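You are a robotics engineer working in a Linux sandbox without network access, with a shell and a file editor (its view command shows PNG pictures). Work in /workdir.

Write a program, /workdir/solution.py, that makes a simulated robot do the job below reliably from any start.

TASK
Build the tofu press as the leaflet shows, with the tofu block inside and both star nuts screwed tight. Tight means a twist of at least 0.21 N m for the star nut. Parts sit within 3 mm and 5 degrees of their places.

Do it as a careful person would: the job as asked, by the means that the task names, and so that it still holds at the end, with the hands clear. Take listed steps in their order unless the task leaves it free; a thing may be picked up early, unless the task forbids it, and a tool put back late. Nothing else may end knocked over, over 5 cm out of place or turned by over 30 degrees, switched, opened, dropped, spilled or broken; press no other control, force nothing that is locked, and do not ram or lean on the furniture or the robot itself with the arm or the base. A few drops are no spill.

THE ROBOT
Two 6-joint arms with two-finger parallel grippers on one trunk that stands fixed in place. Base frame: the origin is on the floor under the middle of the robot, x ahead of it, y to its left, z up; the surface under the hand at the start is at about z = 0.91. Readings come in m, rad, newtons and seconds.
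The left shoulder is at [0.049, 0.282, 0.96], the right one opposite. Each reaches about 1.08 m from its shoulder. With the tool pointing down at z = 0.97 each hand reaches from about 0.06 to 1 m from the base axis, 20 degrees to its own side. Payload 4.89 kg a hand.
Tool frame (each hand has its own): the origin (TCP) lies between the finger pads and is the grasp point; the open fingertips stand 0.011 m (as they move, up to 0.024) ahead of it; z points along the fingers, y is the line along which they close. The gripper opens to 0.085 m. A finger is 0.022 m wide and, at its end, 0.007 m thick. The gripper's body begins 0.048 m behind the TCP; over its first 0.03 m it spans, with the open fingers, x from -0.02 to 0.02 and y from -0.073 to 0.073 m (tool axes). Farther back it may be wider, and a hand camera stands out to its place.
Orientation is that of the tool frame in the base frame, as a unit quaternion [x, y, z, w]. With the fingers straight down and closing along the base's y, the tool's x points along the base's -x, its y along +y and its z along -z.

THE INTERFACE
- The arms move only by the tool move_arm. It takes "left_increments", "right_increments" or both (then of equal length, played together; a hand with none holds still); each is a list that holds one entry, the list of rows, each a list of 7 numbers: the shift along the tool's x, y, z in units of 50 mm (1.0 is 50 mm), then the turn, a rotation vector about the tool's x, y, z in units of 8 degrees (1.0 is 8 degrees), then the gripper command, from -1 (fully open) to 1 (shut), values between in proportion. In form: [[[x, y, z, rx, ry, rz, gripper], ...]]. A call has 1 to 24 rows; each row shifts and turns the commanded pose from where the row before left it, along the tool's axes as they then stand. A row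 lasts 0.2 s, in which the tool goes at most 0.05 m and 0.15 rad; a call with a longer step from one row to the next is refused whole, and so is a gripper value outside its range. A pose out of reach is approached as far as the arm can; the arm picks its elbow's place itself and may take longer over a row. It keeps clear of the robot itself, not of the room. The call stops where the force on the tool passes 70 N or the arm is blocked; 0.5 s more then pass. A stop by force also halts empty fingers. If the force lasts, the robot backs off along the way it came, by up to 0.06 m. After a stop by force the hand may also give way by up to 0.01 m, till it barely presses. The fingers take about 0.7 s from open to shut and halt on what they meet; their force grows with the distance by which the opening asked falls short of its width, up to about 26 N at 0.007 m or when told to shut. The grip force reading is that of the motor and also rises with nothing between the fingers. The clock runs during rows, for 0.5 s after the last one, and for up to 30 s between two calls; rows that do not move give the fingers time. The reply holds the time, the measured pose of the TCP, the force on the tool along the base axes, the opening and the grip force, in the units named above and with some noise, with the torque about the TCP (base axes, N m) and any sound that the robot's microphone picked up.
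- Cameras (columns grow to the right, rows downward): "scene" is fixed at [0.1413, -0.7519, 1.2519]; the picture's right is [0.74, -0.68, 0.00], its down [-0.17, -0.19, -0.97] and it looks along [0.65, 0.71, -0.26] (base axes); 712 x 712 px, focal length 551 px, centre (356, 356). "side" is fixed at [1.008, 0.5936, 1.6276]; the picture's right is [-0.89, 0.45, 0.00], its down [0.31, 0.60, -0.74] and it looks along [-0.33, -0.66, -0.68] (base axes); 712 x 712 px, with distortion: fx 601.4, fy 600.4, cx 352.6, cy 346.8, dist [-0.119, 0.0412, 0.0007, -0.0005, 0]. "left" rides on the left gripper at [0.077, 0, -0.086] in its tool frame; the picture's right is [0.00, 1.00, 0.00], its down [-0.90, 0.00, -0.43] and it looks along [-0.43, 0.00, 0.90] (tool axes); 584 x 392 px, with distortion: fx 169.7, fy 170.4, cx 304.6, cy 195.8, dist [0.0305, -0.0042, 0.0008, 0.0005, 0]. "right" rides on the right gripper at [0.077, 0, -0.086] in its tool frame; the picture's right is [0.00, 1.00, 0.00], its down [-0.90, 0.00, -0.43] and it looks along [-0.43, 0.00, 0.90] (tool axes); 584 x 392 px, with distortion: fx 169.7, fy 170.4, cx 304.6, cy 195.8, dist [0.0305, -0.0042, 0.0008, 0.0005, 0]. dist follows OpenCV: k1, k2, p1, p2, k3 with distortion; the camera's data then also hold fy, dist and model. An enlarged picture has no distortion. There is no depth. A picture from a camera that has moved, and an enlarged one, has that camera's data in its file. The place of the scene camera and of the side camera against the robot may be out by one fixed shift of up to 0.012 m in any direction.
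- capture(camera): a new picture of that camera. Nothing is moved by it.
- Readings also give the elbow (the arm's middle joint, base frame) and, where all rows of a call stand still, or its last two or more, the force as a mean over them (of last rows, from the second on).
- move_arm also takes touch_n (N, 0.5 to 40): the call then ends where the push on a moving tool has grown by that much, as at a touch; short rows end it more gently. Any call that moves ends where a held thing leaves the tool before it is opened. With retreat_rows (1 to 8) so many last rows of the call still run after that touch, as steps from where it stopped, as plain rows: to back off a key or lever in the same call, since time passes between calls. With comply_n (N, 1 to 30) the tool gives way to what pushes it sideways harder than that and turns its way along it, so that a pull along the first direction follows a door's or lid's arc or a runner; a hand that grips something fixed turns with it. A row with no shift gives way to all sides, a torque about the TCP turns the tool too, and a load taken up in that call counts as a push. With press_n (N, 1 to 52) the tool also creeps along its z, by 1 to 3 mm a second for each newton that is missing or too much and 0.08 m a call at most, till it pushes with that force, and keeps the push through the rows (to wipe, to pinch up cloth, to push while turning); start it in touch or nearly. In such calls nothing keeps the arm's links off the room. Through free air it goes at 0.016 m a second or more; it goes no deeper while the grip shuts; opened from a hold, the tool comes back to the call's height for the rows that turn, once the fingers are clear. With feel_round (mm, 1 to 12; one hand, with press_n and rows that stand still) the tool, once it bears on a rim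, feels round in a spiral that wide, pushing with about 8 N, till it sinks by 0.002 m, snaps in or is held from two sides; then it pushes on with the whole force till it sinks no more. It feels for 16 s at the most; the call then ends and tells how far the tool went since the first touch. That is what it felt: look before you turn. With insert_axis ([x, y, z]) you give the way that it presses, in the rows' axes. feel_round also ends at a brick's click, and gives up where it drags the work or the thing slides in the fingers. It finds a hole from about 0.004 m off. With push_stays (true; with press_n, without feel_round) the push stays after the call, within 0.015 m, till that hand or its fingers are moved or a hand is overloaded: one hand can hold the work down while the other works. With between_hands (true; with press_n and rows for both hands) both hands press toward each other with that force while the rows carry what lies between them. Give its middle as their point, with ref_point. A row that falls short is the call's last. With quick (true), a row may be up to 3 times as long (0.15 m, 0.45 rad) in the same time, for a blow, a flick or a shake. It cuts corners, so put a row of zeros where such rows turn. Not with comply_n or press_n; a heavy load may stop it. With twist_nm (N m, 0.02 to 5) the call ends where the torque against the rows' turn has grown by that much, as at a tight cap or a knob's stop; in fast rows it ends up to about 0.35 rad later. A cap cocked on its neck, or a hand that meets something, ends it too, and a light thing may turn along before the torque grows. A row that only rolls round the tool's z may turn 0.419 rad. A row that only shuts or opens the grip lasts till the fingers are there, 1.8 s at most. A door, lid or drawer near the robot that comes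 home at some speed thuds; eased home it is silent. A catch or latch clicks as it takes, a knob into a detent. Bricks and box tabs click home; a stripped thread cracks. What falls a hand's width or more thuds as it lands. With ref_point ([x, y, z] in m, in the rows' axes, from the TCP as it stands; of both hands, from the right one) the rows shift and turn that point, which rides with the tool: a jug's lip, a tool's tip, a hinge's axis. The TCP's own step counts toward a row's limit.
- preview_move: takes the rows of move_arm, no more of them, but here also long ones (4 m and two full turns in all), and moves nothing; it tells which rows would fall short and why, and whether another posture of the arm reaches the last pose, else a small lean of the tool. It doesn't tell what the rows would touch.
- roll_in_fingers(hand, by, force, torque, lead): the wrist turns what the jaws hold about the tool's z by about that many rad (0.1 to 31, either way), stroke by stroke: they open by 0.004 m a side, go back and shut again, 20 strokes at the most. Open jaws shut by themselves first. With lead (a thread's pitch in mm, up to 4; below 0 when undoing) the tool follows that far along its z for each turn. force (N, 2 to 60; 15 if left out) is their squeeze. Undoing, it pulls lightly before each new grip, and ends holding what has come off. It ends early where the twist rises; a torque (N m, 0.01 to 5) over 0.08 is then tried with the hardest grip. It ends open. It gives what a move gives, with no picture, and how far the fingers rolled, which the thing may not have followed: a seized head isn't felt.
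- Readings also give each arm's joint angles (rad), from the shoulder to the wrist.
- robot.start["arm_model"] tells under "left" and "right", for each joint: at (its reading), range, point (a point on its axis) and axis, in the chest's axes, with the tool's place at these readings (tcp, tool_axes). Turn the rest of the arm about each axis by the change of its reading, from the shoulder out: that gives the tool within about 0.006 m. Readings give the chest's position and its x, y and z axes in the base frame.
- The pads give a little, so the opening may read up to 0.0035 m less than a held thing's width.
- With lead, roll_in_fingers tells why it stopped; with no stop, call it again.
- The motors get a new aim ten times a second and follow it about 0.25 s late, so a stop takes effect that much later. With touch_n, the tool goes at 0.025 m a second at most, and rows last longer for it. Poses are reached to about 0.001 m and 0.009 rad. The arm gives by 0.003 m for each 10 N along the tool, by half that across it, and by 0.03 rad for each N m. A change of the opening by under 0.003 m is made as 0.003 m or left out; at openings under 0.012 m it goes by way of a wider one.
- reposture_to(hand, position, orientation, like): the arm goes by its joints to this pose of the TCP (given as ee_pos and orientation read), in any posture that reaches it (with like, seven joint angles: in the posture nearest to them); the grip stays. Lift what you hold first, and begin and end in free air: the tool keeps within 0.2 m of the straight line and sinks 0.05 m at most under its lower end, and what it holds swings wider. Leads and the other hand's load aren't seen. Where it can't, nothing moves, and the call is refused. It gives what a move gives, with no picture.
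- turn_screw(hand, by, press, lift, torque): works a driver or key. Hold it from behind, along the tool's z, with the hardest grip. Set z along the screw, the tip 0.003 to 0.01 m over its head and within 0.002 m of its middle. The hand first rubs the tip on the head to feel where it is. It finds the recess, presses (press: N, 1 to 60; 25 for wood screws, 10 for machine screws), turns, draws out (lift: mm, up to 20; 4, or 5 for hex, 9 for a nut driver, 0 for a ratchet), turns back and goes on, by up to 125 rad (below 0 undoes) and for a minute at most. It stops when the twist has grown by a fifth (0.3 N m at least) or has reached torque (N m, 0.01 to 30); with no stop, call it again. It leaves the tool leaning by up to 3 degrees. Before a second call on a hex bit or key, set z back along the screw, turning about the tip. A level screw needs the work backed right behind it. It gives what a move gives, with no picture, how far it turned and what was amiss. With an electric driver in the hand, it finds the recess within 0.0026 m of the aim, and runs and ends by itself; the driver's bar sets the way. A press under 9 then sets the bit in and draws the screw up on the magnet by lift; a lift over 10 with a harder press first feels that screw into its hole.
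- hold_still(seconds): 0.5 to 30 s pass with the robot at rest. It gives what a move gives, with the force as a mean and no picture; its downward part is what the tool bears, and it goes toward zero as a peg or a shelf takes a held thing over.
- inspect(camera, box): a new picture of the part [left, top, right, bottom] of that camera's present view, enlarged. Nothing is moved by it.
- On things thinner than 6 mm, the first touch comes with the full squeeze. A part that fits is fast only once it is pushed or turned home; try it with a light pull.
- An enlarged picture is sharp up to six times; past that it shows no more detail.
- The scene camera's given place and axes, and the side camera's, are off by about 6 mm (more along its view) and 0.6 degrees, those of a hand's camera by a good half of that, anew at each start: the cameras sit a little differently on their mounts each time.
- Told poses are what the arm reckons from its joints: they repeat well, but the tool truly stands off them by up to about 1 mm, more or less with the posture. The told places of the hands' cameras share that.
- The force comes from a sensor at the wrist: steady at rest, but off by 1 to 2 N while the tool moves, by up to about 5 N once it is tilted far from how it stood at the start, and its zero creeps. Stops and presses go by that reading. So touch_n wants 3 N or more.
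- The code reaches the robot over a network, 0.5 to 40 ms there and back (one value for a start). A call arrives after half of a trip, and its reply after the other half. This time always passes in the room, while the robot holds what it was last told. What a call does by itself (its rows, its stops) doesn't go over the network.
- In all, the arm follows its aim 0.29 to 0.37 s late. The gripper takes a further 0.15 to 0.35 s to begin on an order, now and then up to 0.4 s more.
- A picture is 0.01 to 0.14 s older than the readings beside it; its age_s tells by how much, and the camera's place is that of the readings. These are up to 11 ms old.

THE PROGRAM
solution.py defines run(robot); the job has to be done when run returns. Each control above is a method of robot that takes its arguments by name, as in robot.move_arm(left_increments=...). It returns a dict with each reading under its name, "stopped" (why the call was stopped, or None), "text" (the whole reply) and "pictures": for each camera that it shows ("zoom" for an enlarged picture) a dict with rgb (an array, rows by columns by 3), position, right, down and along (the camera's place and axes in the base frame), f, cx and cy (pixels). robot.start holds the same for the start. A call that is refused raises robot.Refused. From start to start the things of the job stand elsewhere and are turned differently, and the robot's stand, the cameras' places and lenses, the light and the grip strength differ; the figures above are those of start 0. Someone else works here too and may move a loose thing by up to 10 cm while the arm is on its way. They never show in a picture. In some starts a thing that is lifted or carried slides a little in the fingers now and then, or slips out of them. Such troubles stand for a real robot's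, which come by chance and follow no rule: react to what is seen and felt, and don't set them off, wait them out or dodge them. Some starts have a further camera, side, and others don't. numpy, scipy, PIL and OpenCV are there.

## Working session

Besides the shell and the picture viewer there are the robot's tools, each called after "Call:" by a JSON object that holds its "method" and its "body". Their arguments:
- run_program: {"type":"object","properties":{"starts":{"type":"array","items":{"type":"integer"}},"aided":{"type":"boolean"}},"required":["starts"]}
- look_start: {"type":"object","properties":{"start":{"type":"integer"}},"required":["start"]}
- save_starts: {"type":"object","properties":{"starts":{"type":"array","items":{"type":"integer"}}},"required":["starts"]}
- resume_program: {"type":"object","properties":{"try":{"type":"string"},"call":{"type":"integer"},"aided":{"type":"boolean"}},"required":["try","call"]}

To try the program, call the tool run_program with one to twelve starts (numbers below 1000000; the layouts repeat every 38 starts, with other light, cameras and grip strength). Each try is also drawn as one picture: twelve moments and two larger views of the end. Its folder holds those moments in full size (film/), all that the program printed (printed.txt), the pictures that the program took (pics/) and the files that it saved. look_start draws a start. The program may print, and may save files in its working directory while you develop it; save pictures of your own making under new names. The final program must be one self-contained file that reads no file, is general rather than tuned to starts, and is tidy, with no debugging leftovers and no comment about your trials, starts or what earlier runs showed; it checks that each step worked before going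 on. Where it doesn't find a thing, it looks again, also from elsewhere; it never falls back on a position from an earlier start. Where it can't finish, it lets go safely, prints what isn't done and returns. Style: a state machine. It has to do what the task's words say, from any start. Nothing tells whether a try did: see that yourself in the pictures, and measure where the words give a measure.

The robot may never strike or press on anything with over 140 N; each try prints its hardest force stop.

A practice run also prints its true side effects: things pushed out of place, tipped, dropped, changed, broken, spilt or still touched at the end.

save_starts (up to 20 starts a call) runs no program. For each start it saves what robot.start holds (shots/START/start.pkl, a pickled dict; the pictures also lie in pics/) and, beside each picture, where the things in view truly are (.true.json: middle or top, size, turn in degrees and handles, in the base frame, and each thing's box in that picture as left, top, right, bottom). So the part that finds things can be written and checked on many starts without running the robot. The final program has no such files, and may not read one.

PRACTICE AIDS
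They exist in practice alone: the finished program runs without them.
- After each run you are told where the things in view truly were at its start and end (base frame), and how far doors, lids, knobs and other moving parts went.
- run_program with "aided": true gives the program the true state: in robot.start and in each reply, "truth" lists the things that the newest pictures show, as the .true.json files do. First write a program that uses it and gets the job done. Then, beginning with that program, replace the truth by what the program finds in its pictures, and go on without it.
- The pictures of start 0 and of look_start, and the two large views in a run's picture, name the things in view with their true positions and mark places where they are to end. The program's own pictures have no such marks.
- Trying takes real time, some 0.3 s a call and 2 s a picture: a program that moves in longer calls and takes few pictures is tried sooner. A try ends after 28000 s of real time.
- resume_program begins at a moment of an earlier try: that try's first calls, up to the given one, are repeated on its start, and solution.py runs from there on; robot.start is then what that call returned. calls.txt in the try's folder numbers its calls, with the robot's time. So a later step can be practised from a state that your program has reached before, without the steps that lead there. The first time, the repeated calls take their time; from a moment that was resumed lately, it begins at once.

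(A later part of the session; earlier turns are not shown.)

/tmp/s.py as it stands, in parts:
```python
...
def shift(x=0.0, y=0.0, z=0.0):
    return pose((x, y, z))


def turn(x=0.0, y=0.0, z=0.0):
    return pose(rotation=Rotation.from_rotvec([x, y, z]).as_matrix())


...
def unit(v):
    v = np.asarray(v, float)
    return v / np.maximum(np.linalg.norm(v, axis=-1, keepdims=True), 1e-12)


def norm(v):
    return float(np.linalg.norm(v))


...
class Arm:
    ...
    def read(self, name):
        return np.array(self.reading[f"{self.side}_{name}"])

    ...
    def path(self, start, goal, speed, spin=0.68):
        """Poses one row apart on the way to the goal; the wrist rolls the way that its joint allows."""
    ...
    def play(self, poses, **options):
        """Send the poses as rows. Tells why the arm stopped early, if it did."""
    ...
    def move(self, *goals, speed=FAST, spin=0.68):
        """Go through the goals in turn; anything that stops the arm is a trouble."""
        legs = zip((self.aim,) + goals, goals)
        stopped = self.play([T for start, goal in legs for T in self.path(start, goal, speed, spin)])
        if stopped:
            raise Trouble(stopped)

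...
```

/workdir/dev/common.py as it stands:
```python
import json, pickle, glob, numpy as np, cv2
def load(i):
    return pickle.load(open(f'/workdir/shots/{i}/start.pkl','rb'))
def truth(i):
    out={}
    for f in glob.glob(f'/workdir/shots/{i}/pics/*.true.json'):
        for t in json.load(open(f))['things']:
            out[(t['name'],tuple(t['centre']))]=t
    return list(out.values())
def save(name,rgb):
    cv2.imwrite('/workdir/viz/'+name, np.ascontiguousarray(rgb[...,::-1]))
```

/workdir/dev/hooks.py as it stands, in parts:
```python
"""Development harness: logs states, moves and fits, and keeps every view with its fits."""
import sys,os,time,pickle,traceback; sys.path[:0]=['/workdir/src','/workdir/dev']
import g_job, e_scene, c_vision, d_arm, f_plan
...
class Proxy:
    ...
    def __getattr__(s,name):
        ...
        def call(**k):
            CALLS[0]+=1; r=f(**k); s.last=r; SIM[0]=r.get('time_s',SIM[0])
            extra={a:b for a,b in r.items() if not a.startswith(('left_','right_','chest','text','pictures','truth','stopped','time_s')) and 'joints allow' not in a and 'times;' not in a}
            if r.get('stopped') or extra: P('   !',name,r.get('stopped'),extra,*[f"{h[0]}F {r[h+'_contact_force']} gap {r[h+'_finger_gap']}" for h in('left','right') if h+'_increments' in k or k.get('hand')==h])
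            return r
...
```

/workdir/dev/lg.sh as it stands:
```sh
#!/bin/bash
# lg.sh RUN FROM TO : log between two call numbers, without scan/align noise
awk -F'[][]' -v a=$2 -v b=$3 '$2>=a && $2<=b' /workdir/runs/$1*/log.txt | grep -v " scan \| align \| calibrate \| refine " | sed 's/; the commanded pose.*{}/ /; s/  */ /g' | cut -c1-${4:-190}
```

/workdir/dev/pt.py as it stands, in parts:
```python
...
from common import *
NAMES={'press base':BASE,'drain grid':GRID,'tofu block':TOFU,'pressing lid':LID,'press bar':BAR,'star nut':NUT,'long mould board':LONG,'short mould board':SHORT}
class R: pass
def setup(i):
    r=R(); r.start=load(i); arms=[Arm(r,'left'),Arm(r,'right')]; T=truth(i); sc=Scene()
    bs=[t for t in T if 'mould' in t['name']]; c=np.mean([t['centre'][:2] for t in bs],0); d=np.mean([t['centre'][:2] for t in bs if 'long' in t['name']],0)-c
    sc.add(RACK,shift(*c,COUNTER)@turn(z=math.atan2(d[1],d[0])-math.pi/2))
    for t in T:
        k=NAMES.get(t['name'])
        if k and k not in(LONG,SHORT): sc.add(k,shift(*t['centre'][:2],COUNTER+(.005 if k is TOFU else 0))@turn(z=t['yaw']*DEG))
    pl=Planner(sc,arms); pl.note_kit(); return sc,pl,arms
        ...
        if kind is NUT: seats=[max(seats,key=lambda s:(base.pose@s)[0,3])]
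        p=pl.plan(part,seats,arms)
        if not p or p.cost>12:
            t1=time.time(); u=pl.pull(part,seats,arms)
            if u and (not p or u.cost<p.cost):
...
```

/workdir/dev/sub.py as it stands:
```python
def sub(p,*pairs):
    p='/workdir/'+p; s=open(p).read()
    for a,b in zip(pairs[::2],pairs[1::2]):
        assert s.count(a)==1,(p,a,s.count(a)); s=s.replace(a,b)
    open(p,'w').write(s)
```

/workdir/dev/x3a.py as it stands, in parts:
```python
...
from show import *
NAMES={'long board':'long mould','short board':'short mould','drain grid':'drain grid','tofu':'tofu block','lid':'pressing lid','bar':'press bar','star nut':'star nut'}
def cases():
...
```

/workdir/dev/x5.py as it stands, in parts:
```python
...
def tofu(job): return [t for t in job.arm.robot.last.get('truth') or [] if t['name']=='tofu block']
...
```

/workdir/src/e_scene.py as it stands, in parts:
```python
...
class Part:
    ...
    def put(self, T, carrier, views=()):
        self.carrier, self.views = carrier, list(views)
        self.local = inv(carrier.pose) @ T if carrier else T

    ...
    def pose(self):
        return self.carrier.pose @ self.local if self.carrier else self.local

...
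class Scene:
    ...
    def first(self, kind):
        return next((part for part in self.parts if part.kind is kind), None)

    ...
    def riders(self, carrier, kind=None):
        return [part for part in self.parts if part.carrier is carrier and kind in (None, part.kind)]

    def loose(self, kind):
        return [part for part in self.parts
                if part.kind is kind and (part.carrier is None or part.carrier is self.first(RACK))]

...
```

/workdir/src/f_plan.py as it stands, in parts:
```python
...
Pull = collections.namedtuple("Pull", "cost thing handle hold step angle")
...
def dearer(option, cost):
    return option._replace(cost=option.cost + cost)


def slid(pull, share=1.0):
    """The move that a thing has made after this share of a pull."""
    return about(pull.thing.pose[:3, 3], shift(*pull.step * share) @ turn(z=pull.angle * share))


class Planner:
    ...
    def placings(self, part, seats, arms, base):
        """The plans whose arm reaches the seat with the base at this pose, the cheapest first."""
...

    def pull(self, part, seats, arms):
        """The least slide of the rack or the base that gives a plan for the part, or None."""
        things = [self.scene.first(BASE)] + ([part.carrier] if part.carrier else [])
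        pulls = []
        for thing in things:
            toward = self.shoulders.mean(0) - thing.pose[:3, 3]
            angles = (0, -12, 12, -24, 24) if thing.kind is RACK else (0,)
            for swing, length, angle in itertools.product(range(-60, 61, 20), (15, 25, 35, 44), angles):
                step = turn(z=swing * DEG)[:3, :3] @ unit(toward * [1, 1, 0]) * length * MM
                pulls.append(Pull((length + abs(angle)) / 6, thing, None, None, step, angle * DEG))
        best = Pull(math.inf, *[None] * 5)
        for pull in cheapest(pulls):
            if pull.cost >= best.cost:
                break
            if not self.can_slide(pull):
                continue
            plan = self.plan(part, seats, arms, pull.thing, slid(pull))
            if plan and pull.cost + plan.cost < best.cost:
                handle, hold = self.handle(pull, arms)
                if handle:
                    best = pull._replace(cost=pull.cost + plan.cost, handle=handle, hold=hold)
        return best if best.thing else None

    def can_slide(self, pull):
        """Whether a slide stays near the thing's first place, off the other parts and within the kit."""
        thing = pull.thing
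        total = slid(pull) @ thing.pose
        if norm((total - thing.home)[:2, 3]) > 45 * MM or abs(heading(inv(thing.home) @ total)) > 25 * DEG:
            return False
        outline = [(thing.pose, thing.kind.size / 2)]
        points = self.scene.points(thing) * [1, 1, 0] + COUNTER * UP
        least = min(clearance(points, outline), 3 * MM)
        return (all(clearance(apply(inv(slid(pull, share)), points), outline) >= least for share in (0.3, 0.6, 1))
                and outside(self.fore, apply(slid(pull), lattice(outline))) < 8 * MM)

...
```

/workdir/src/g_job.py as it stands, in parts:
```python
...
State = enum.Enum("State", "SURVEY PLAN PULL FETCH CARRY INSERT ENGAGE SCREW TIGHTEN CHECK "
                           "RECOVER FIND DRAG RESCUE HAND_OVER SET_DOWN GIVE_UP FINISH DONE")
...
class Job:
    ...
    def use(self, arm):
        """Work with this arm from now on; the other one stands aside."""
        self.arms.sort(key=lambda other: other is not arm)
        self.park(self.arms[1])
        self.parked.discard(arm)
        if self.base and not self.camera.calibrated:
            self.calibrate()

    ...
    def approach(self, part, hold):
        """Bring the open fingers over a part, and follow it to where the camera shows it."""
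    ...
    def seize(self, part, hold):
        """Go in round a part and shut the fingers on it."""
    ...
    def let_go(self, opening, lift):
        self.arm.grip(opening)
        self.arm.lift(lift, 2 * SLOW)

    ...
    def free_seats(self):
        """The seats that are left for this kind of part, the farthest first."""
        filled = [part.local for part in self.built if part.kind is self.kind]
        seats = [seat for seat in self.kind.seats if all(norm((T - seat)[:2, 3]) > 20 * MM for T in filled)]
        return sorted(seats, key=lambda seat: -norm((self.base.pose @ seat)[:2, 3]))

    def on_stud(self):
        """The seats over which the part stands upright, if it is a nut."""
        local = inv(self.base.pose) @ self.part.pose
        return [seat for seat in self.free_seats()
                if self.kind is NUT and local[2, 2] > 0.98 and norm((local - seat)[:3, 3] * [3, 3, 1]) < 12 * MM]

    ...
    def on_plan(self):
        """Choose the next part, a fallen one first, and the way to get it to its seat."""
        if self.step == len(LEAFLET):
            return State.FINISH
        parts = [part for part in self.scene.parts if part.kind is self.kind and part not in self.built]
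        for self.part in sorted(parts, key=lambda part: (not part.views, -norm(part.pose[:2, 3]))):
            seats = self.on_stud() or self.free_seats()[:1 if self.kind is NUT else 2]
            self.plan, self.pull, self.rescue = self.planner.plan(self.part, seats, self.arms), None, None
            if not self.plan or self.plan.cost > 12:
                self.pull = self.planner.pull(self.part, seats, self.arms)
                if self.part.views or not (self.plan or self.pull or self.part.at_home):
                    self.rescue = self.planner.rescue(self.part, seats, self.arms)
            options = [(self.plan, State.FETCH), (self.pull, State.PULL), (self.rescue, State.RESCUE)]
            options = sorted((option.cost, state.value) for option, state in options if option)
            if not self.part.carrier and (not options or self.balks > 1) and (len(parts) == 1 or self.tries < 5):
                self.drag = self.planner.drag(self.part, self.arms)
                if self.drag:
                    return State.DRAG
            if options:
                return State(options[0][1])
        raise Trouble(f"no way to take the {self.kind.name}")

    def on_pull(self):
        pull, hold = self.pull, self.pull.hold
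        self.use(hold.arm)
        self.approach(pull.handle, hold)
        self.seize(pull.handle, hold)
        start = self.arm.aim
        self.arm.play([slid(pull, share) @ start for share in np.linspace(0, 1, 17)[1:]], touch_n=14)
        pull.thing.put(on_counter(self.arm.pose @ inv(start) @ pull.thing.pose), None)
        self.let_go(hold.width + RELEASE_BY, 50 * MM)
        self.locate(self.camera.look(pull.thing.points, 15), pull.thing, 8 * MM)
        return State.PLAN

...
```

```bash
cd /workdir; python dev/sumlog.py 046 | cut -c1-420; grep -n "step 5" runs/046_start76/log.txt | head; awk '/== PLAN step 5/,/== PLAN step 6/' runs/046_start76/log.txt | grep -v " scan \| align " | sed 's/  */ /g' | cut -c1-170
```

```text
046_start75 0l {PULL} | 1l | 2l | 3l | 4r {[136] fetch: the drain grid is not where it was} {found 0.73  tilt 2  [ 0.84 -0.67 -0.84] 0} | 5r | 6r | 7r | 8r {PULL} | 9r | [302] The press is built.  end real 1769 cpu 93
046_start76 0r {PULL} | 1r | 2r | 3l | 4r | 5r | 6r | 7r | 8r {PULL} {PULL} | 9r {[284] fetch: the fingers missed the star nut} {found 0.79  tilt 4  [-0.9   0.3  -0.17] 0} | [326] The press is built.  end real 1895 cpu 105
046_start78 0l | 1l | 2l hand(-2,5,1°) | 3l hand(-0,4,4°) | 4l | 5l | 6l | 7l | 8l {[212] fetch: the star nut is not where it was} {found 0.71  tilt 6  [ 0.6   1.08 -0.17] 0} {RESCUE} {SET_DOWN} {found 0.73  tilt 3  [ 1.22  0.72 -0.7 ] 0} {[250] fetch: stopped in row 1 (left hand): the held thing left the tool; } {found 0.70  tilt 6  [ 2.23  0.34 -1.21] 0} | 9l | [314] The press is built.  end real 1816 cpu 171
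046_start79 0l {PULL} | 1l | 2l | 3l | 4r | 5r | 6r hand(1,2,-0°) | 7r hand(-0,3,0°) | 8r {PULL} | 9r | [289] The press is built.  end real 1746 cpu 61
046_start80 0l | 1l hand(-2,4,-0°) | 2l | 3l hand(-1,2,1°) | 4l | 5l | 6l | 7l | 8l {PULL} | 9l | [280] The press is built.  end real 1515 cpu 55
046_start81 0l | 1l | 2l | 3l | 4r {[135] carry: stopped in row 6 (left hand): the held thing left the tool; } {found 0.70  tilt 1  [-0.37  1.35 -1.11] 0} | 5r hand(0,4,-0°) held0.49 | 6r | 7r | 8l hand(1,-1,3°) | 9l w0.54 | [295] The press is built.  end real 1765 cpu 87
046_start82 0l al0.52 | 1l | 2l | 3l | 4l | 5l | 6l | 7l | 8l | 9l | [277] The press is built.  end real 1607 cpu 58
046_start83 0l | 1l | 2l | 3l | 4l | 5l | 6l | 7l {[192] fetch: the bar is not where it was} {found 0.73  tilt 2  [ 0.98  0.79 -1.31] 0} | 8l | 9l | [275] The press is built.  end real 1678 cpu 92
046_start84 0l {PULL} | 1l | 2l | 3l | 4l | 5l | 6l | 7l | 8l {PULL} {PULL} | 9l | [291] The press is built.  end real 1579 cpu 62
046_start85 0r | 1r | 2r | 3l | 4l | 5l | 6l | 7l | 8l | 9l | [269] The press is built.  end real 1658 cpu 57
046_start86 0l | 1l | 2l | 3l | 4l | 5l | 6l | 7l | 8l | 9l | [275] The press is built.  end real 1486 cpu 53
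046_start87 0l | 1l | 2l | 3l | 4l | 5l | 6l | 7l | 8l | 9l | [260] The press is built.  end real 1543 cpu 53
255:[161] == PLAN step 5 right sim 307.3 real 776 cpu 44
257:[161] == FETCH step 5 right sim 307.3 real 776 cpu 44
267:[171] == CARRY step 5 right sim 321.5 real 798 cpu 45
274:[174] == INSERT step 5 right sim 326.0 real 810 cpu 46
290:[183] == CHECK step 5 right sim 337.5 real 838 cpu 47
[161] == PLAN step 5 right sim 307.3 real 776 cpu 44
[161] plan tofu right cost 2.0 tool [-0. -0. 35.8] tilt 0 seat [ 0. 0. 29.]
[161] == FETCH step 5 right sim 307.3 real 776 cpu 44
[163] v56 locate tofu r12 sup 0.75 firm 0.73 seen 1.00 d [ 0.04 0.24 0. 0. -0. 0.05] 
[163] v56 locate tofu r12 sup 0.56 firm 0.44 seen 1.00 d [ 0.09 1.11 0. 0. -0. -0.02] 
[163] v56 locate tofu r12 sup 0.51 firm 0.36 seen 1.00 d [ 0.08 1.8 0. 0. -0. -0.07] 
[165] feel False short [0.06 0.56 0.2 ] F [ 0.6 -0.3 0. ] M [0.06 0.08 0.02]
[167] grip 52.8 gap 0.0531 0.0
[168] grip 46.5 gap 0.0467 2.0
[170] v58 reckon tofu r1 sup 0.67 firm 0.64 seen 0.95 d [-0.96 -0.53 1.06 -0.05 0.28 -0.13] 
[170] v58 reckon tofu r10 sup 0.69 firm 0.69 seen 0.95 d [-1.08 -0.54 1.31 -0.04 1.3 -0.11] 
[170] part in seat [-236.93 50.23 -11.49 -0.14 0.29 29.29] in hand [ 1.05 -0.51 -0.06 0.05 0.28 0.13]
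[171] == CARRY step 5 right sim 321.5 real 798 cpu 45
[174] v59 watch base r10 sup 0.71 firm 0.68 seen 0.49 d [ 0.37 -0.43 0.4 0.02 -0.04 0.05] 
[174] v59+60 reckon tofu r1 sup 0.63 firm 0.58 seen 0.91 d [ 1.12 -0.32 -0.37 -0.23 -0.55 0.15] 
[174] v59+60 reckon tofu r10 sup 0.63 firm 0.58 seen 0.91 d [ 1.16 -0.31 -0.4 -0.2 -0.7 0.21] 
[174] part in seat [ 0.72 0.67 130.28 -0.22 -0.49 0.49] in hand [ 0.28 -0.18 0.32 0.23 -0.27 -0.15]
[174] truth tofu block off [-1.28 0.65 0.02] {'yaw': -142.0, 'tilt': 0} yaw believed 38.4
[174] == INSERT step 5 right sim 326.0 real 810 cpu 46
[176] feel False short [-0.3 0.03 0.38] F [ 0.1 0.4 -0.9] M [-0.02 0.02 0. ]
[178] v61 watch base r3 sup 0.71 firm 0.70 seen 0.52 d [-0.27 0.42 0.24 0.02 -0.04 -0.07] 
[178] v61+62 reckon tofu r1 sup 0.61 firm 0.55 seen 0.90 d [-0.16 0.3 0.09 0.03 0.2 -0.29] 
[178] v61+62 reckon tofu r10 sup 0.62 firm 0.55 seen 0.90 d [-0.18 0.28 0.1 0.02 0.26 -0.3 ] 
[178] part in seat [ 0.07 0.31 45.13 0.12 -0.07 -0.36] in hand [ 0.31 0.28 0.23 -0.03 -0.07 0.29]
[178] settle 0 calls, miss [[0.29, -0.5, -0.59], [-0.03, -0.09, -0.68]]
[179] feel False short [ 0.19 0.22 -0.1 ] F [ 0.4 0.4 -1.5] M [-0.04 0.03 0.01]
[181] v63 watch base r2 sup 0.72 firm 0.69 seen 0.48 d [-0. 0.13 0.37 0.03 -0.04 0.05] 
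[181] v63+64 reckon tofu r1 sup 0.60 firm 0.58 seen 0.70 d [-0.02 -0.08 0.32 0.02 0.35 -0.27] 
[181] v63+64 reckon tofu r10 sup 0.61 firm 0.60 seen 0.70 d [-0.08 -0.08 0.41 0.03 0.7 -0.25] 
[181] part in seat [ 0.49 -0.27 27.82 0.1 0.29 -0.38] in hand [ 0.1 -0.09 -0.09 -0.02 0.28 0.27]
[182] grip 58.0 gap 0.058 0.0
[183] truth tofu block off [ 0.24 0.24 -0.67] {'yaw': -142.0, 'tilt': 0} yaw believed 37.9
[183] == CHECK step 5 right sim 337.5 real 838 cpu 47
[185] v65 watch base r5 sup 0.71 firm 0.70 seen 0.64 d [-0.14 -0.1 0.4 0.04 0.02 -0. ] 
[185] v65+66 on_check tofu r1 sup 0.75 firm 0.68 seen 0.55 d [ 0.73 -0.39 0.5 0.02 -0.03 0.05] 
[185] v65+66 on_check tofu r10 sup 0.75 firm 0.68 seen 0.55 d [ 0.76 -0.38 0.52 0.05 -0.02 0.05] 
[185] truth tofu block off [ 0.25 0.38 -0.7 ] {'yaw': -142.0, 'tilt': 0} yaw believed 37.9
[185] == PLAN step 6 right sim 337.5 real 842 cpu 48
```

```bash
cd /workdir/dev; (timeout 550 python pt.py $(seq 0 18) > /tmp/pt_a.txt &  timeout 550 python pt.py $(seq 19 37) > /tmp/pt_b.txt; wait); cat /tmp/pt_a.txt /tmp/pt_b.txt | grep "PULL\|NONE" | cut -c1-260; grep -h -B2 "pull base" ../runs/04*/log.txt | grep "PLAN" | awk '{print $5}' | sort | uniq -c
```

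```text
0 11s [PULL rack [-13.   8.] 0 by l 6s] lo:l30/4 lo:l20/0 sh:l30/4 sh:l30/4 dr:r0/5 to:r0/2 li:r0/0 ba:r0/0 [PULL base [-20. -15.] 0 by r 3s] st:r0/3 st:r0/0
3 9s [PULL rack [-15.   3.] -12 by l 5s] lo:l30/3 lo:l20/2 sh:l30/4 sh:l30/4 dr:r0/8 to:r0/2 li:r0/0 ba:r0/0 [PULL base [-21. -14.] 0 by r 3s] st:r0/2 st:r0/0
4 4s lo:l30/3 lo:l20/0 sh:l30/4 sh:l30/4 dr:l0/2 to:l0/2 li:l0/2 ba:l0/0 [PULL base [-24.   7.] 0 by l 3s] st:l0/3 st:l0/0
8 7s [PULL rack [-15.   1.] -12 by l 4s] lo:l30/3 lo:l20/2 sh:l30/4 sh:l30/4 dr:l0/4 to:l0/2 li:l0/0 ba:l10/1 [PULL base [-24.   7.] 0 by l 2s] st:l0/2 st:l0/0
14 7s [PULL rack [-34.  -8.] -24 by l 4s] lo:l30/3 lo:l20/5 sh:l30/4 [PULL base [-7. 13.] 0 by l 1s] sh:l30/4 dr:l0/3 to:l0/2 li:l0/0 ba:l0/2 [PULL base [-14.   6.] 0 by l 1s] st:l0/1 st:l0/0
15 5s lo:r30/7 [PULL rack [-13.  -7.] 12 by l 2s] lo:r30/3 sh:r30/4 sh:r30/4 dr:r0/4 to:r0/2 li:r0/0 ba:r0/0 [PULL base [-30. -19.] 0 by r 2s] st:r0/2 st:r0/0
18 5s [PULL rack [-34. -10.] -24 by l 4s] lo:l30/2 lo:l20/0 sh:l30/4 sh:l30/4 dr:l0/5 to:l0/2 li:l0/0 ba:l10/3 st:l0/0 st:l0/0
20 9s [PULL rack [-13.  -7.] -12 by l 5s] lo:l30/2 lo:l20/2 sh:l30/4 sh:l30/4 dr:l0/6 to:l0/2 li:l0/1 ba:l10/2 [PULL base [-14.   6.] 0 by r 2s] st:l0/3 st:l0/0
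24 4s [PULL rack [-15.   2.] -12 by l 3s] lo:l30/2 lo:l20/0 sh:l30/4 sh:l30/4 dr:l0/3 to:l0/2 li:l0/1 ba:l0/0 st:l0/0 st:l0/0
30 7s [PULL rack [-15.  -2.] -12 by l 7s] lo:r30/5 lo:r30/2 sh:r30/4 sh:r30/4 dr:r0/2 to:r0/2 li:r0/0 ba:r0/0 st:r0/0 st:r0/0
37 9s [PULL rack [-34.  -7.] -24 by l 6s] lo:l30/3 lo:l20/4 sh:l30/4 sh:l30/4 dr:r0/5 to:r0/2 li:r0/0 ba:r0/0 [PULL base [-12.  -8.] 0 by r 2s] st:r0/2 st:r0/0
      1 3
     10 8
```

```bash
cd /workdir; python - <<'E'
import sys; sys.path.insert(0,'dev')
from sub import sub
sub('src/f_plan.py',
'''    def pull(self, part, seats, arms):
        """The least slide of the rack or the base that gives a plan for the part, or None."""
        things = [self.scene.first(BASE)] + ([part.carrier] if part.carrier else [])
        pulls = []
        for thing in things:
''','''    def pull(self, tasks, arms):
        """The least slide of the rack or the base that gives a plan for each of these parts and its seats, or None."""
        pulls = []
        for thing in [self.scene.first(BASE)] + [part.carrier for part, _ in tasks if part.carrier]:
''',
'''            if pull.cost >= best.cost:
                break
            if not self.can_slide(pull):
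                continue
            plan = self.plan(part, seats, arms, pull.thing, slid(pull))
            if plan and pull.cost + plan.cost < best.cost:
                handle, hold = self.handle(pull, arms)
                if handle:
                    best = pull._replace(cost=pull.cost + plan.cost, handle=handle, hold=hold)
        return best if best.thing else None
''','''            if pull.cost >= best.cost:
                break
            if not self.can_slide(pull):
                continue
            for part, seats in tasks:
                plan = pull.cost < best.cost and self.plan(part, seats, arms, pull.thing, slid(pull))
                pull = dearer(pull, plan.cost if plan else math.inf)
            if pull.cost < best.cost:
                handle, hold = self.handle(pull, arms)
                best = pull._replace(handle=handle, hold=hold) if handle else best
        return best if best.thing else None

    def draw_in(self, arms):
        """If the far stud is out of reach: the slide of the base that mends it and leaves room for the last parts."""
        base, nut = self.scene.first(BASE).pose, self.scene.first(NUT)
        stud = max(NUT.seats, key=lambda seat: (base @ seat)[0, 3])
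        needed, wanted = (inv(base) @ shift(margin * MM) @ base @ stud for margin in (2, 7))
        if self.placings(nut, [needed], arms, base):
            return None
        return self.pull([(nut, [wanted])] + [(self.scene.first(kind), kind.seats) for kind in (BAR, TOFU, LID)], arms)
''')
sub('src/g_job.py',
'''        """Choose the next part, a fallen one first, and the way to get it to its seat."""
''','''        """Choose the next part, a fallen one first, and the way to get it to its seat.

        A base that stands too far off is drawn in before the tofu goes in, which would slide in the mould.
        """
''',
'''            seats = self.on_stud() or self.free_seats()[:1 if self.kind is NUT else 2]
            self.plan, self.pull, self.rescue = self.planner.plan(self.part, seats, self.arms), None, None
            if not self.plan or self.plan.cost > 12:
                self.pull = self.planner.pull(self.part, seats, self.arms)
''','''            self.pull = self.planner.draw_in(self.arms) if self.kind is TOFU and not self.tries else None
            if self.pull:
                return State.PULL
            seats = self.on_stud() or self.free_seats()[:1 if self.kind is NUT else 2]
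            self.plan, self.rescue = self.planner.plan(self.part, seats, self.arms), None
            if not self.plan or self.plan.cost > 12:
                self.pull = self.planner.pull([(self.part, seats)], self.arms)
''')
sub('dev/pt.py','u=pl.pull(part,seats,arms)','u=pl.pull([(part,seats)],arms)',
'''        p=pl.plan(part,seats,arms)
        if not p or''','''        t1=time.time(); u=kind is TOFU and pl.draw_in(arms)
        if u: out.append(f'[DRAW {np.round(u.step[:2]*1e3)} by {u.hold.arm.side[0]} {u.hold.cost} {time.time()-t1:.0f}s]'); u.thing.put(slid(u)@u.thing.pose,None)
        p=pl.plan(part,seats,arms)
        if not p or''')
E
cd dev; (timeout 550 python pt.py $(seq 0 18) > /tmp/pt_a.txt &  timeout 550 python pt.py $(seq 19 37) > /tmp/pt_b.txt; wait); cat /tmp/pt_a.txt /tmp/pt_b.txt | grep "PULL base\|NONE\|DRAW" | cut -c1-260
```

```text
0 13s [PULL rack [-13.   8.] 0 by l 6s] lo:l30/4 lo:l20/0 sh:l30/4 sh:l30/4 dr:r0/5 [DRAW [-29. -20.] by r 0 5s] to:r0/2 li:r0/0 ba:r0/0 st:r0/2 st:r0/0
3 10s [PULL rack [-15.   3.] -12 by l 5s] lo:l30/3 lo:l20/2 sh:l30/4 sh:l30/4 dr:r0/8 to:r0/2 li:r0/0 ba:r0/0 [PULL base [-21. -14.] 0 by r 3s] st:r0/2 st:r0/0
4 4s lo:l30/3 lo:l20/0 sh:l30/4 sh:l30/4 dr:l0/2 [DRAW [-34.  10.] by l 0 3s] to:l0/2 li:l0/2 ba:l0/0 st:l0/2 st:l0/0
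8 9s [PULL rack [-15.   1.] -12 by l 5s] lo:l30/3 lo:l20/2 sh:l30/4 sh:l30/4 dr:l0/4 [DRAW [-24.   7.] by l 0 4s] to:l0/2 li:l0/0 ba:l0/0 st:l0/2 st:l0/0
14 10s [PULL rack [-34.  -8.] -24 by l 5s] lo:l30/3 lo:l20/5 sh:l30/4 [PULL base [-7. 13.] 0 by l 1s] sh:l30/4 dr:l0/3 [DRAW [-7. 13.] by l 0 4s] to:l0/2 li:l0/0 ba:l0/1 st:l0/2 st:l0/0
15 7s lo:r30/7 [PULL rack [-13.  -7.] 12 by l 2s] lo:r30/3 sh:r30/4 sh:r30/4 dr:r0/4 to:r0/2 li:r0/0 ba:r0/0 [PULL base [-30. -19.] 0 by r 3s] st:r0/2 st:r0/0
20 10s [PULL rack [-13.  -7.] -12 by l 5s] lo:l30/2 lo:l20/2 sh:l30/4 sh:l30/4 dr:l0/6 [DRAW [-23.  10.] by l 0 4s] to:l0/2 li:l0/0 ba:l0/0 st:l0/2 st:l0/0
21 5s lo:l20/3 lo:l20/2 sh:l30/4 sh:l30/4 dr:l0/2 [DRAW [-15.   3.] by l 0 4s] to:l0/2 li:l0/0 ba:l0/0 st:l0/6 st:l0/0
37 12s [PULL rack [-34.  -7.] -24 by l 6s] lo:l30/3 lo:l20/4 sh:l30/4 sh:l30/4 dr:r0/5 [DRAW [-12.  -8.] by r 0 5s] to:r0/2 li:r0/0 ba:r0/0 st:r0/2 st:r0/0
```

```bash
cd /workdir/dev; cat > t2.py <<'E'
from pt import *
for i in (3,15):
    sc,pl,arms=setup(i); base=sc.first(BASE)
    for kind in LEAFLET[:5]:
        part=max(sc.loose(kind),key=lambda p:p.pose[0,3]); seats=[s for s in kind.seats if not any(norm(p.local[:3,3]-s[:3,3])<.01 for p in sc.riders(base,kind))]
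        part.put(base.pose@seats[0],base)
    nut=sc.first(NUT); stud=max(NUT.seats,key=lambda s:(base.pose@s)[0,3])
    toward = pl.shoulders.mean(0) - base.pose[:3, 3]
    print(i,base.pose[:2,3],[ (p.kind.name,(inv(base.pose)@p.pose)[:2,3].round(3)) for p in sc.parts if p.kind in(DISH,LID,BAR)])
    for swing,length in itertools.product(range(-60,61,20),(25,35,44)):
        step=turn(z=swing*DEG)[:3,:3]@unit(toward*[1,1,0])*length*MM; pull=Pull(0,base,None,None,step,0)
        r=[]
        for part,seats in [(nut,[inv(base.pose)@shift(m*MM)@base.pose@stud]) for m in (0,3,7)]+[(sc.first(k),k.seats) for k in(BAR,TOFU,LID)]:
            p=pl.plan(part,seats,arms,base,slid(pull)); r.append(round(p.cost,1) if p else None)
        if r[0] is not None: print(swing,length,pl.can_slide(pull),r,pl.handle(pull,arms)[0] is not None)
E
python t2.py
```

```text
3 [ 0.757 -0.072] [('dish', array([ 0.207, -0.102])), ('lid', array([0.162, 0.041])), ('bar', array([ 0.009, -0.124]))]
-60 44 True [np.float64(2.9), None, None, None, np.float64(1.9), np.float64(2.2)] True
-40 35 True [np.float64(3.1), None, None, None, np.float64(1.9), np.float64(2.2)] True
-40 44 False [np.float64(2.1), np.float64(2.4), np.float64(2.8), None, np.float64(1.9), np.float64(2.2)] True
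-20 35 True [np.float64(3.0), None, None, None, np.float64(1.9), np.float64(2.2)] True
-20 44 True [np.float64(1.9), np.float64(2.2), np.float64(2.6), None, np.float64(1.9), np.float64(2.2)] True
0 25 True [np.float64(5.9), None, None, np.float64(1.0), np.float64(1.9), np.float64(2.2)] True
0 35 False [np.float64(4.9), np.float64(5.2), np.float64(5.6), np.float64(1.6), np.float64(1.9), np.float64(2.2)] True
0 44 False [np.float64(2.4), np.float64(2.7), np.float64(3.1), None, np.float64(1.9), np.float64(2.2)] True
20 25 False [np.float64(5.4), np.float64(5.7), None, np.float64(1.4), np.float64(1.9), np.float64(2.4)] True
20 35 False [np.float64(4.3), np.float64(4.6), np.float64(5.0), np.float64(1.0), np.float64(1.9), np.float64(7.8)] True
20 44 False [np.float64(3.3), np.float64(3.6), np.float64(4.0), np.float64(1.0), np.float64(1.9), np.float64(7.2)] True
40 25 False [np.float64(5.4), np.float64(5.7), np.float64(6.1), np.float64(2.3), np.float64(2.8), np.float64(3.6)] True
40 35 False [np.float64(4.2), np.float64(4.5), np.float64(4.9), np.float64(2.0), np.float64(2.4), None] True
40 44 False [np.float64(3.2), np.float64(3.5), np.float64(3.9), np.float64(1.7), np.float64(2.1), np.float64(19.4)] True
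60 25 False [np.float64(5.7), np.float64(6.0), None, np.float64(3.0), np.float64(3.8), np.float64(3.7)] True
60 35 False [np.float64(4.6), np.float64(4.9), np.float64(5.3), np.float64(3.0), np.float64(3.8), None] True
60 44 False [np.float64(3.7), np.float64(4.0), np.float64(4.4), np.float64(3.0), np.float64(3.9), np.float64(9.1)] True
15 [ 0.777 -0.095] [('dish', array([ 0.205, -0.093])), ('lid', array([0.173, 0.056])), ('bar', array([ 0.019, -0.105]))]
-20 44 False [np.float64(6.0), None, None, None, np.float64(2.2), np.float64(3.5)] True
0 35 False [np.float64(5.6), np.float64(5.9), None, None, np.float64(3.7), np.float64(4.5)] True
0 44 False [np.float64(4.8), np.float64(5.1), np.float64(5.5), None, np.float64(2.8), np.float64(4.5)] True
20 35 False [np.float64(5.1), np.float64(5.4), np.float64(5.8), None, np.float64(4.6), np.float64(6.6)] True
20 44 False [np.float64(4.1), np.float64(4.4), np.float64(4.8), None, np.float64(3.9), np.float64(6.6)] True
40 35 False [np.float64(5.0), np.float64(5.3), np.float64(5.7), np.float64(4.2), np.float64(4.8), np.float64(6.7)] True
40 44 False [np.float64(4.0), np.float64(4.3), np.float64(4.7), np.float64(5.7), np.float64(4.8), np.float64(6.7)] True
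60 35 False [np.float64(5.4), np.float64(5.7), None, np.float64(3.1), np.float64(4.8), np.float64(6.7)] True
60 44 False [np.float64(4.5), np.float64(4.8), np.float64(5.2), np.float64(3.1), np.float64(4.8), np.float64(12.9)] True
```

```bash
cd /workdir; awk '/== PLAN step 8/,/== FETCH step 8/' runs/046_start76/log.txt | grep -v " scan \| align " | sed 's/  */ /g' | cut -c1-170; ls runs/046_start76/states | sort -n | tr '\n' ' '; sed -n 205,222p runs/046_start76/calls.txt | cut -c1-200
```

```text
[229] == PLAN step 8 right sim 399.7 real 968 cpu 54
[229] pull base [-20.37 -14.49 0. ] 0.0
[229] == PULL step 8 right sim 399.7 real 970 cpu 55
[232] v85 locate base r12 sup 0.70 firm 0.70 seen 0.90 d [-0.16 0.57 0. -0. -0. 0.07] 
[232] v85 locate bar r3 sup 0.74 firm 0.66 seen 0.99 d [ 0.18 0.05 0. -0. -0. 0. ] 
[234] feel False short [0.03 0.39 0.98] F [0.3 0. 0.7] M [0.03 0.03 0. ]
[235] grip 0.0 gap 0.0261 36.9
[237] grip 32.0 gap 0.0319 0.0
[239] v86 locate base r8 sup 0.64 firm 0.61 seen 0.87 d [ 0.83 -0.11 0. 0. 0. -0. ] 
[239] == PLAN step 8 right sim 422.6 real 1014 cpu 56
[239] pull base [-12.4 -8.43 0. ] 0.0
[239] == PULL step 8 right sim 422.6 real 1015 cpu 57
[241] v87 locate base r12 sup 0.66 firm 0.63 seen 0.89 d [-0.16 0.2 0. 0. 0. 0. ] 
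[241] v87 locate bar r3 sup 0.71 firm 0.45 seen 0.99 d [-0.7 -0.05 0. -0. -0. 0.03] 
[243] feel False short [-0.64 -0.45 -0.73] F [0.5 0.1 0.3] M [0.01 0.04 0.01]
[244] grip 0.0 gap 0.0261 36.4
[246] grip 32.0 gap 0.0319 0.1
[248] v88 locate base r8 sup 0.65 firm 0.63 seen 0.87 d [ 0.08 -0.63 0. -0. 0. -0.1 ] 
[248] == PLAN step 8 right sim 438.0 real 1055 cpu 58
[248] plan star nut right cost 1.8 tool [-0. 0. 32.77] tilt 0 seat [ 86. 0. 108.]
[248] == FETCH step 8 right sim 438.0 real 1056 cpu 58
0.pkl 14.pkl 32.pkl 42.pkl 45.pkl 57.pkl 59.pkl 66.pkl 69.pkl 82.pkl 84.pkl 91.pkl 95.pkl 106.pkl 108.pkl 118.pkl 122.pkl 132.pkl 134.pkl 143.pkl 147.pkl 159.pkl 161.pkl 171.pkl 174.pkl 183.pkl 185.pkl 192.pkl 195.pkl 205.pkl 207.pkl 215.pkl 218.pkl 227.pkl 229.pkl 239.pkl 248.pkl 256.pkl 260.pkl 266.pkl 268.pkl 276.pkl 278.pkl 284.pkl 286.pkl 292.pkl 299.pkl 302.pkl 311.pkl 313.pkl 323.pkl 325.pkl 205 367.9 s move_arm
206 368.0 s inspect
207 368.0 s inspect
208 374.2 s move_arm
209 377.0 s move_arm
210 377.1 s inspect
211 378.1 s move_arm
212 379.9 s move_arm
213 381.4 s move_arm
214 383.0 s move_arm
215 383.9 s move_arm
216 387.5 s move_arm
217 387.6 s inspect
218 387.6 s inspect
219 389.7 s move_arm
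220 391.4 s move_arm
221 391.4 s inspect
222 391.5 s inspect
```

```bash
cd /workdir; cat > dev/x7.py <<'E'
"""How the tofu shifts in the mould while the base is slid."""
import sys,os; sys.path[:0]=['/workdir/src','/workdir/dev']
import hooks
from hooks import *
class X(Job):
    def on_plan(s):
        s.part=s.scene.first(NUT); seats=s.free_seats()[:1]
        pull=s.planner.pull([(s.part,seats)],s.arms); hold=pull.hold
        s.use(hold.arm); s.approach(pull.handle,hold); s.seize(pull.handle,hold); arm=s.arm
        d=unit(pull.step); start=arm.aim
        def rep(tag):
            tr={t['name']:np.array(t['centre']) for t in arm.robot.capture(camera='scene')['truth']+arm.robot.capture(camera=arm.side)['truth']}
            b=tr.get('press base'); print(tag,b[:2],*[f"{n[:4]} {(tr[n]-b)@d/MM:.1f}" for n in('tofu block','pressing lid','drain grid') if n in tr],arm.read('contact_force'))
        rep('start')
        for tag,n,dz,opt in(('asis',16,0,dict(touch_n=14)),('plain16',16,0,{}),('plain6',6,0,{}),('plain3',3,0,{}),('slow',48,0,{}),('down',16,-3,{}),('down6',6,-3,{})):
            T0=shift(z=dz*MM)@start
            arm.play([T0]*2)
            for a,b in((0,1),(1,0)):
                arm.play([shift(*d*30*MM*(a+(b-a)*u))@T0 for u in np.linspace(0,1,n+1)[1:]],**opt); rep(f'{tag} {a}{b}')
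        s.let_go(hold.width+RELEASE_BY,50*MM)
        return State.DONE
E
cat > solution.py <<'E'
import sys; sys.path.insert(0,'/workdir/dev')
from x7 import *
def run(robot): hooks.run(robot,X,'/workdir/runs/046_start76/states/229.pkl')
E
```

```text
(no output)
```

Call:
{"method": "resume_program", "body": {"try": "046_start76", "call": 229, "aided": true}}

```text
start 76: the program ran to its end; ended at 503 s after 71 calls; force stops 0; side effects: none; picture: runs/047_start76/film.png
truly, at the start (base frame, m): press base middle [0.752, -0.055, 0.967], turned -142.0 degrees; long mould board middle [0.916, 0.116, 0.943], turned -143.0 degrees; short mould board middle [0.863, 0.186, 0.94], turned -143.0 degrees; long mould board middle [0.942, 0.081, 0.943], turned -143.0 degrees; short mould board middle [0.89, 0.151, 0.94], turned -143.0 degrees; drain grid middle [0.546, -0.325, 0.914], turned -71.0 degrees; tofu block middle [0.534, -0.16, 0.931], turned -112.0 degrees; pressing lid middle [0.628, -0.234, 0.926], turned 133.0 degrees; press bar middle [0.634, 0.017, 0.917], turned -130.0 degrees; star nut middle [0.464, -0.27, 0.921], turned -90.0 degrees; star nut middle [0.393, -0.21, 0.921], turned 48.0 degrees; tofu dish middle [0.534, -0.16, 0.915], turned -112.0 degrees; trivet middle [0.707, -0.396, 0.919], turned -135.0 degrees; measuring jug middle [0.87, -0.233, 0.982], turned -105.0 degrees
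truly, at the end (base frame, m): press base middle [0.728, -0.072, 0.967], turned -142.0 degrees; long mould board middle [0.707, -0.045, 0.952], turned -142.0 degrees; short mould board middle [0.689, -0.103, 0.955], turned 128.0 degrees; long mould board middle [0.749, -0.099, 0.952], turned -142.0 degrees; short mould board middle [0.768, -0.041, 0.955], turned 128.0 degrees; drain grid middle [0.729, -0.072, 0.934], turned 38.0 degrees; tofu block middle [0.731, -0.072, 0.955], turned -142.0 degrees; pressing lid middle [0.729, -0.073, 0.988], turned -142.0 degrees; press bar middle [0.729, -0.072, 1.011], turned -142.0 degrees; star nut middle [0.464, -0.27, 0.921], turned -90.0 degrees; star nut middle [0.393, -0.21, 0.921], turned 48.0 degrees; measuring jug middle [0.87, -0.233, 0.982], turned -105.0 degrees; kitchen scale tare button middle [0.919, -0.063, 0.929], slid to -0.0 (shut 0.0, open 0.002); tofu dish middle [0.534, -0.16, 0.915], turned -112.0 degrees; board rack middle [0.893, 0.126, 0.917], turned -142.0 degrees; kitchen scale middle [1.018, -0.085, 0.919], turned -135.0 degrees
truly, parts that move: kitchen scale tare button slides from 0 (shut) to 2 (open) mm: -0 at the start, -0 to -0 on the way, -0 at the end
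start [ 0.73 -0.07] tofu -3.0 pres -2.2 drai -0.8 [0.2 0.5 0. ]
asis 01 [ 0.71 -0.09] tofu -4.4 pres -2.2 drai -2.2 [ 4.8  3.3 -0.3]
asis 10 [ 0.73 -0.07] tofu -2.2 pres 0.0 drai -0.8 [-4.8 -3.6  0.4]
plain16 01 [ 0.71 -0.08] tofu -4.4 pres -2.2 drai -1.4 [4.3 3.9 0.2]
plain16 10 [ 0.73 -0.07] tofu -2.2 pres 0.6 drai -0.8 [-5.3 -2.9  1. ]
plain6 01 [ 0.71 -0.08] tofu -3.0 pres -0.8 drai -1.4 [5.4 4.1 0.2]
plain6 10 [ 0.73 -0.07] tofu -1.7 pres 0.6 drai 0.0 [-5.  -4.2  1.8]
plain3 01 [ 0.71 -0.08] tofu -3.0 pres -0.8 drai -0.8 [5.2 4.  0.7]
plain3 10 [ 0.73 -0.07] tofu -3.0 pres -0.8 drai -1.4 [-5.4 -4.   2.1]
slow 01 [ 0.71 -0.09] tofu -4.4 pres -2.5 drai -1.4 [4.6 3.  1.1]
slow 10 [ 0.73 -0.07] tofu -1.7 pres 2.0 drai 0.0 [-4.6 -3.6  0.4]
down 01 [ 0.71 -0.08] tofu -3.0 pres -2.2 drai -1.4 [7.6 4.7 8. ]
down 10 [ 0.73 -0.07] tofu -2.5 pres -0.3 drai -0.8 [-7.5 -5.8  6.3]
down6 01 [ 0.71 -0.08] tofu -2.5 pres -1.1 drai -0.8 [6.  5.4 8.8]
down6 10 [ 0.73 -0.07] tofu -2.5 pres -0.3 drai -0.8 [-7.7 -5.3  8.8]
```

```bash
cd /workdir; python - <<'E'
import sys,re; sys.path.insert(0,'dev')
from sub import sub
s=open('src/f_plan.py').read()
a=s.index('    def draw_in'); b=s.index('    def can_slide'); open('src/f_plan.py','w').write(s[:a]+s[b:])
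sub('src/f_plan.py',
'''    def pull(self, tasks, arms):
        """The least slide of the rack or the base that gives a plan for each of these parts and its seats, or None."""
        pulls = []
        for thing in [self.scene.first(BASE)] + [part.carrier for part, _ in tasks if part.carrier]:
''','''    def pull(self, part, seats, arms):
        """The least slide of the rack or the base that gives a plan for the part, or None."""
        pulls = []
        for thing in [self.scene.first(BASE)] + ([part.carrier] if part.carrier else []):
''',
'''            for part, seats in tasks:
                plan = pull.cost < best.cost and self.plan(part, seats, arms, pull.thing, slid(pull))
                pull = dearer(pull, plan.cost if plan else math.inf)
            if pull.cost < best.cost:
                handle, hold = self.handle(pull, arms)
                best = pull._replace(handle=handle, hold=hold) if handle else best
''','''            plan = self.plan(part, seats, arms, pull.thing, slid(pull))
            if plan and pull.cost + plan.cost < best.cost:
                handle, hold = self.handle(pull, arms)
                if handle:
                    best = pull._replace(cost=pull.cost + plan.cost, handle=handle, hold=hold)
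''')
sub('src/g_job.py',
'''        """Choose the next part, a fallen one first, and the way to get it to its seat.

        A base that stands too far off is drawn in before the tofu goes in, which would slide in the mould.
        """
''','''        """Choose the next part, a fallen one first, and the way to get it to its seat."""
''',
'''            self.pull = self.planner.draw_in(self.arms) if self.kind is TOFU and not self.tries else None
            if self.pull:
                return State.PULL
            seats = self.on_stud() or self.free_seats()[:1 if self.kind is NUT else 2]
            self.plan, self.rescue = self.planner.plan(self.part, seats, self.arms), None
            if not self.plan or self.plan.cost > 12:
                self.pull = self.planner.pull([(self.part, seats)], self.arms)
''','''            seats = self.on_stud() or self.free_seats()[:1 if self.kind is NUT else 2]
            self.plan, self.pull, self.rescue = self.planner.plan(self.part, seats, self.arms), None, None
            if not self.plan or self.plan.cost > 12:
                self.pull = self.planner.pull(self.part, seats, self.arms)
''',
'''        pull, hold = self.pull, self.pull.hold
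        self.use(hold.arm)
        self.approach(pull.handle, hold)
        self.seize(pull.handle, hold)
        start = self.arm.aim
        self.arm.play([slid(pull, share) @ start for share in np.linspace(0, 1, 17)[1:]], touch_n=14)
''','''        """Slide the rack or the base. A filled press goes briskly and borne down: judder would shift the tofu."""
        pull, hold, shares = self.pull, self.pull.hold, np.linspace(0, 1, 17)
        self.use(hold.arm)
        self.approach(pull.handle, hold)
        self.seize(pull.handle, hold)
        if pull.handle.kind is BAR:
            self.arm.move(shift(z=-3 * MM) @ self.arm.aim, speed=CREEP)
            shares = np.linspace(0, 1 + 2 * MM / norm(pull.step), 6)
        start = self.arm.aim
        self.arm.play([slid(pull, share) @ start for share in shares[1:]], touch_n=16)
''')
s=open('dev/pt.py').read(); s=s.replace('pl.pull([(part,seats)],arms)','pl.pull(part,seats,arms)'); s=re.sub(r"        t1=time.time\(\); u=kind is TOFU.*\n.*\n","",s); open('dev/pt.py','w').write(s)
E
cat > solution.py <<'E'
import sys; sys.path.insert(0,'/workdir/dev')
import hooks
def run(robot): hooks.run(robot,resume='/workdir/runs/046_start76/states/229.pkl')
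E
awk '/== PLAN step 8/,/== CARRY step 8/' runs/046_start78/log.txt | grep -v " scan \| align " | sed 's/  */ /g' | cut -c1-190;  dev/lg.sh 046_start76 278 300
```

```text
[209] == PLAN step 8 left sim 358.3 real 765 cpu 47
[209] plan star nut left cost 4.6 tool [-0. -0. 32.77] tilt 0 seat [ 86. 0. 108.]
[209] == FETCH step 8 left sim 358.3 real 766 cpu 47
[212] v83 locate star nut r12 sup 0.06 firm 0.01 seen 1.00 d [-10.12 -3.44 0. 0. -0. -1.5 ] 
[212] PRINT fetch: the star nut is not where it was
[212] == RECOVER step 8 left sim 366.2 real 777 cpu 47
[213] grip 41.7 gap 0.0421 0.2
[214] == FIND step 8 left sim 369.2 real 781 cpu 47
[222] search star nut worth 0.71 at [0.544, -0.32, 0.921] tilt 6 truth star nut [ 0.6 1.08 -0.17] 0
[222] v84+85+86 search star nut r0 sup 0.71 firm 0.00 seen 0.00 d [ 0. -0. 0. -0. -0. 0.] 
[222] == PLAN step 8 right sim 400.1 real 851 cpu 81
[222] rescue 13.6 right w30 tip[0, 0, 11] z[0.5, 0.0, -0.87] c11.1
[222] plan star nut left cost 17.4 tool [ 0. -0. 32.77] tilt 0 seat [ 86. 0. 108.]
[222] == RESCUE step 8 right sim 400.1 real 863 cpu 92
[224] v84+85+86+87 refine star nut r0 sup 0.70 firm 0.66 seen 1.00 d [-1.73 -0.3 0.83 -1.86 5.16 0.16] 
[224] v87 locate star nut r1 sup 0.83 firm 0.77 seen 1.00 d [ 0.37 0.08 -0.16 -0.08 -0.01 -0.04] 
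[226] feel False short [ 0.04 0.1 -0.04] F [-2. -0.1 0.3] M [-0.02 -0.22 0.15]
[227] grip 0.0 gap 0.0295 30.8
[229] == SET_DOWN step 8 right sim 443.4 real 897 cpu 92
[232] feel False short [-0.26 -0. 0.13] F [ 0.3 0.7 -0.7] M [-0.1 -0.03 -0.02]
[233] ! move_arm stopped in row 6 (right hand): the force on the tool changed by as much as was asked; the commanded pose now lies on the row's line, as far along as the tool got {} rF [0.1,
[233] feel True short [-0.06 -0. 4.63] F [0.1 0.3 0.6] M [-0.08 -0.09 0.02]
[234] grip 41.7 gap 0.0418 0.1
[235] == FIND step 8 right sim 456.7 real 913 cpu 92
[241] search star nut worth 0.73 at [0.515, -0.267, 0.922] tilt 3 truth star nut [ 1.22 0.72 -0.7 ] 0
[241] v88+89+90 search star nut r0 sup 0.73 firm 0.00 seen 0.00 d [ 0. -0. 0. -0. -0. 0.] 
[241] == PLAN step 8 right sim 480.1 real 971 cpu 127
[241] plan star nut left cost 7.6 tool [-0. -0. 32.77] tilt 0 seat [ 86. 0. 108.]
[241] == FETCH step 8 right sim 480.1 real 971 cpu 128
[245] v91 locate star nut r12 sup 0.81 firm 0.81 seen 1.00 d [ 0.57 0.94 -0. -0. -0. -0. ] 
[247] feel False short [ 0.16 0.44 -0.37] F [ 0. 0.2 -0.2] M [-0.03 -0.01 0. ]
[248] grip 0.0 gap 0.0295 31.0
[250] ! move_arm stopped in row 1 (left hand): the held thing left the tool; the commanded pose is now the measured one {} lF [0.5, -0.5, -0.4] gap 0.0
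[250] PRINT fetch: stopped in row 1 (left hand): the held thing left the tool; the commanded pose is now the measured one
[250] == RECOVER step 8 left sim 519.5 real 1011 cpu 128
[251] grip 6.0 gap 0.0061 0.1
[252] == FIND step 8 left sim 522.9 real 1014 cpu 128
[260] search star nut worth 0.70 at [0.513, -0.276, 0.922] tilt 6 truth star nut [ 2.23 0.34 -1.21] 0
[260] v92+93+94 search star nut r0 sup 0.70 firm 0.00 seen 0.00 d [-0. 0. -0. -0. -0. -0.] 
[260] == PLAN step 8 right sim 554.1 real 1086 cpu 163
[260] plan star nut left cost 9.7 tool [ 0. 0. 32.77] tilt 0 seat [ 86. 0. 108.]
[260] == FETCH step 8 right sim 554.1 real 1086 cpu 163
[264] v92+93+94+95 refine star nut r0 sup 0.56 firm 0.56 seen 1.00 d [-1.17 -3.22 1.35 -6.92 3.06 0.44] 
[264] v95 locate star nut r1 sup 0.78 firm 0.77 seen 1.00 d [-0.51 -0.32 -0.93 0.18 -0.03 -0.05] 
[266] feel False short [-0.22 -0.46 -0.01] F [-0.2 0.1 0.6] M [-0.03 -0.02 0. ]
[267] grip 0.0 gap 0.0299 30.4
[269] == CARRY step 8 left sim 593.7 real 1124 cpu 163
[278] v94 watch base r5 sup 0.59 firm 0.58 seen 0.87 d [ 1.79 0.87 0.57 -0.13 0.15 0.43] 
[278] v94+95 on_check star nut r3 sup 0.71 firm 0.66 seen 1.00 d [-0.51 -0.76 0. -0. -0. 1.77] 
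[278] v94+95 on_check star nut r3 sup 0.70 firm 0.66 seen 1.00 d [ -0.74 -0.54 0. -0. -0. -18.09] 
[278] v94+95 on_check star nut r3 sup 0.35 firm 0.34 seen 1.00 d [-1.84 -1.56 -0. 0. 0. 2.02] 
[278] v94+95 on_check star nut r1 sup 0.71 firm 0.66 seen 1.00 d [ 0.01 -0.01 0.04 -0.08 -0.07 -0.08] 
[278] v94+95 on_check star nut r10 sup 0.71 firm 0.66 seen 1.00 d [ 0.11 -0.07 0.05 -0.26 -0.27 -0. ] 
[278] truth star nut off [-1.28 0.84 -0.85] {'yaw': -10.0, 'tilt': 0} yaw believed 20.1
[278] == PLAN step 9 right sim 614.2 real 1403 cpu 61
[278] plan star nut right cost 0.1 tool [-0. 0. 32.77] tilt 0 seat [-86. 0. 108.]
[278] == FETCH step 9 right sim 614.2 real 1404 cpu 61
[281] v96 locate star nut r12 sup 0.79 firm 0.77 seen 1.00 d [ 0.25 -0.11 0. -0. 0. -0.04] 
[283] feel False short [0.02 0.25 0.53] F [ 0.6 -0.4 0.4] M [ 0.08 0.06 -0.01]
[284] grip 0.0 gap 0.0 24.5
[284] PRINT fetch: the fingers missed the star nut
[284] == RECOVER step 9 right sim 626.7 real 1420 cpu 61
[285] grip 6.0 gap 0.0061 0.0
[286] == FIND step 9 right sim 630.0 real 1424 cpu 61
[292] search star nut worth 0.79 at [0.48, -0.245, 0.921] tilt 4 truth star nut [-0.9 0.3 -0.17] 0
[292] v97+98+99 search star nut r0 sup 0.79 firm 0.00 seen 0.00 d [ 0. -0. 0. -0. 0. -0.] 
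[292] == PLAN step 9 right sim 659.7 real 1500 cpu 101
[292] plan star nut right cost 0.1 tool [-0. -0. 32.77] tilt 0 seat [-86. 0. 108.]
[292] == FETCH step 9 right sim 659.7 real 1501 cpu 101
[294] v100 locate star nut r12 sup 0.79 firm 0.78 seen 1.00 d [-1.38 0.2 0. -0. -0. 0.2 ] 
[296] feel False short [ 0.17 -0.07 0.63] F [0.1 0.3 0.1] M [-0.02 0.01 -0.01]
[297] grip 0.0 gap 0.0296 36.5
[299] == CARRY step 9 right sim 693.0 real 1538 cpu 101
```

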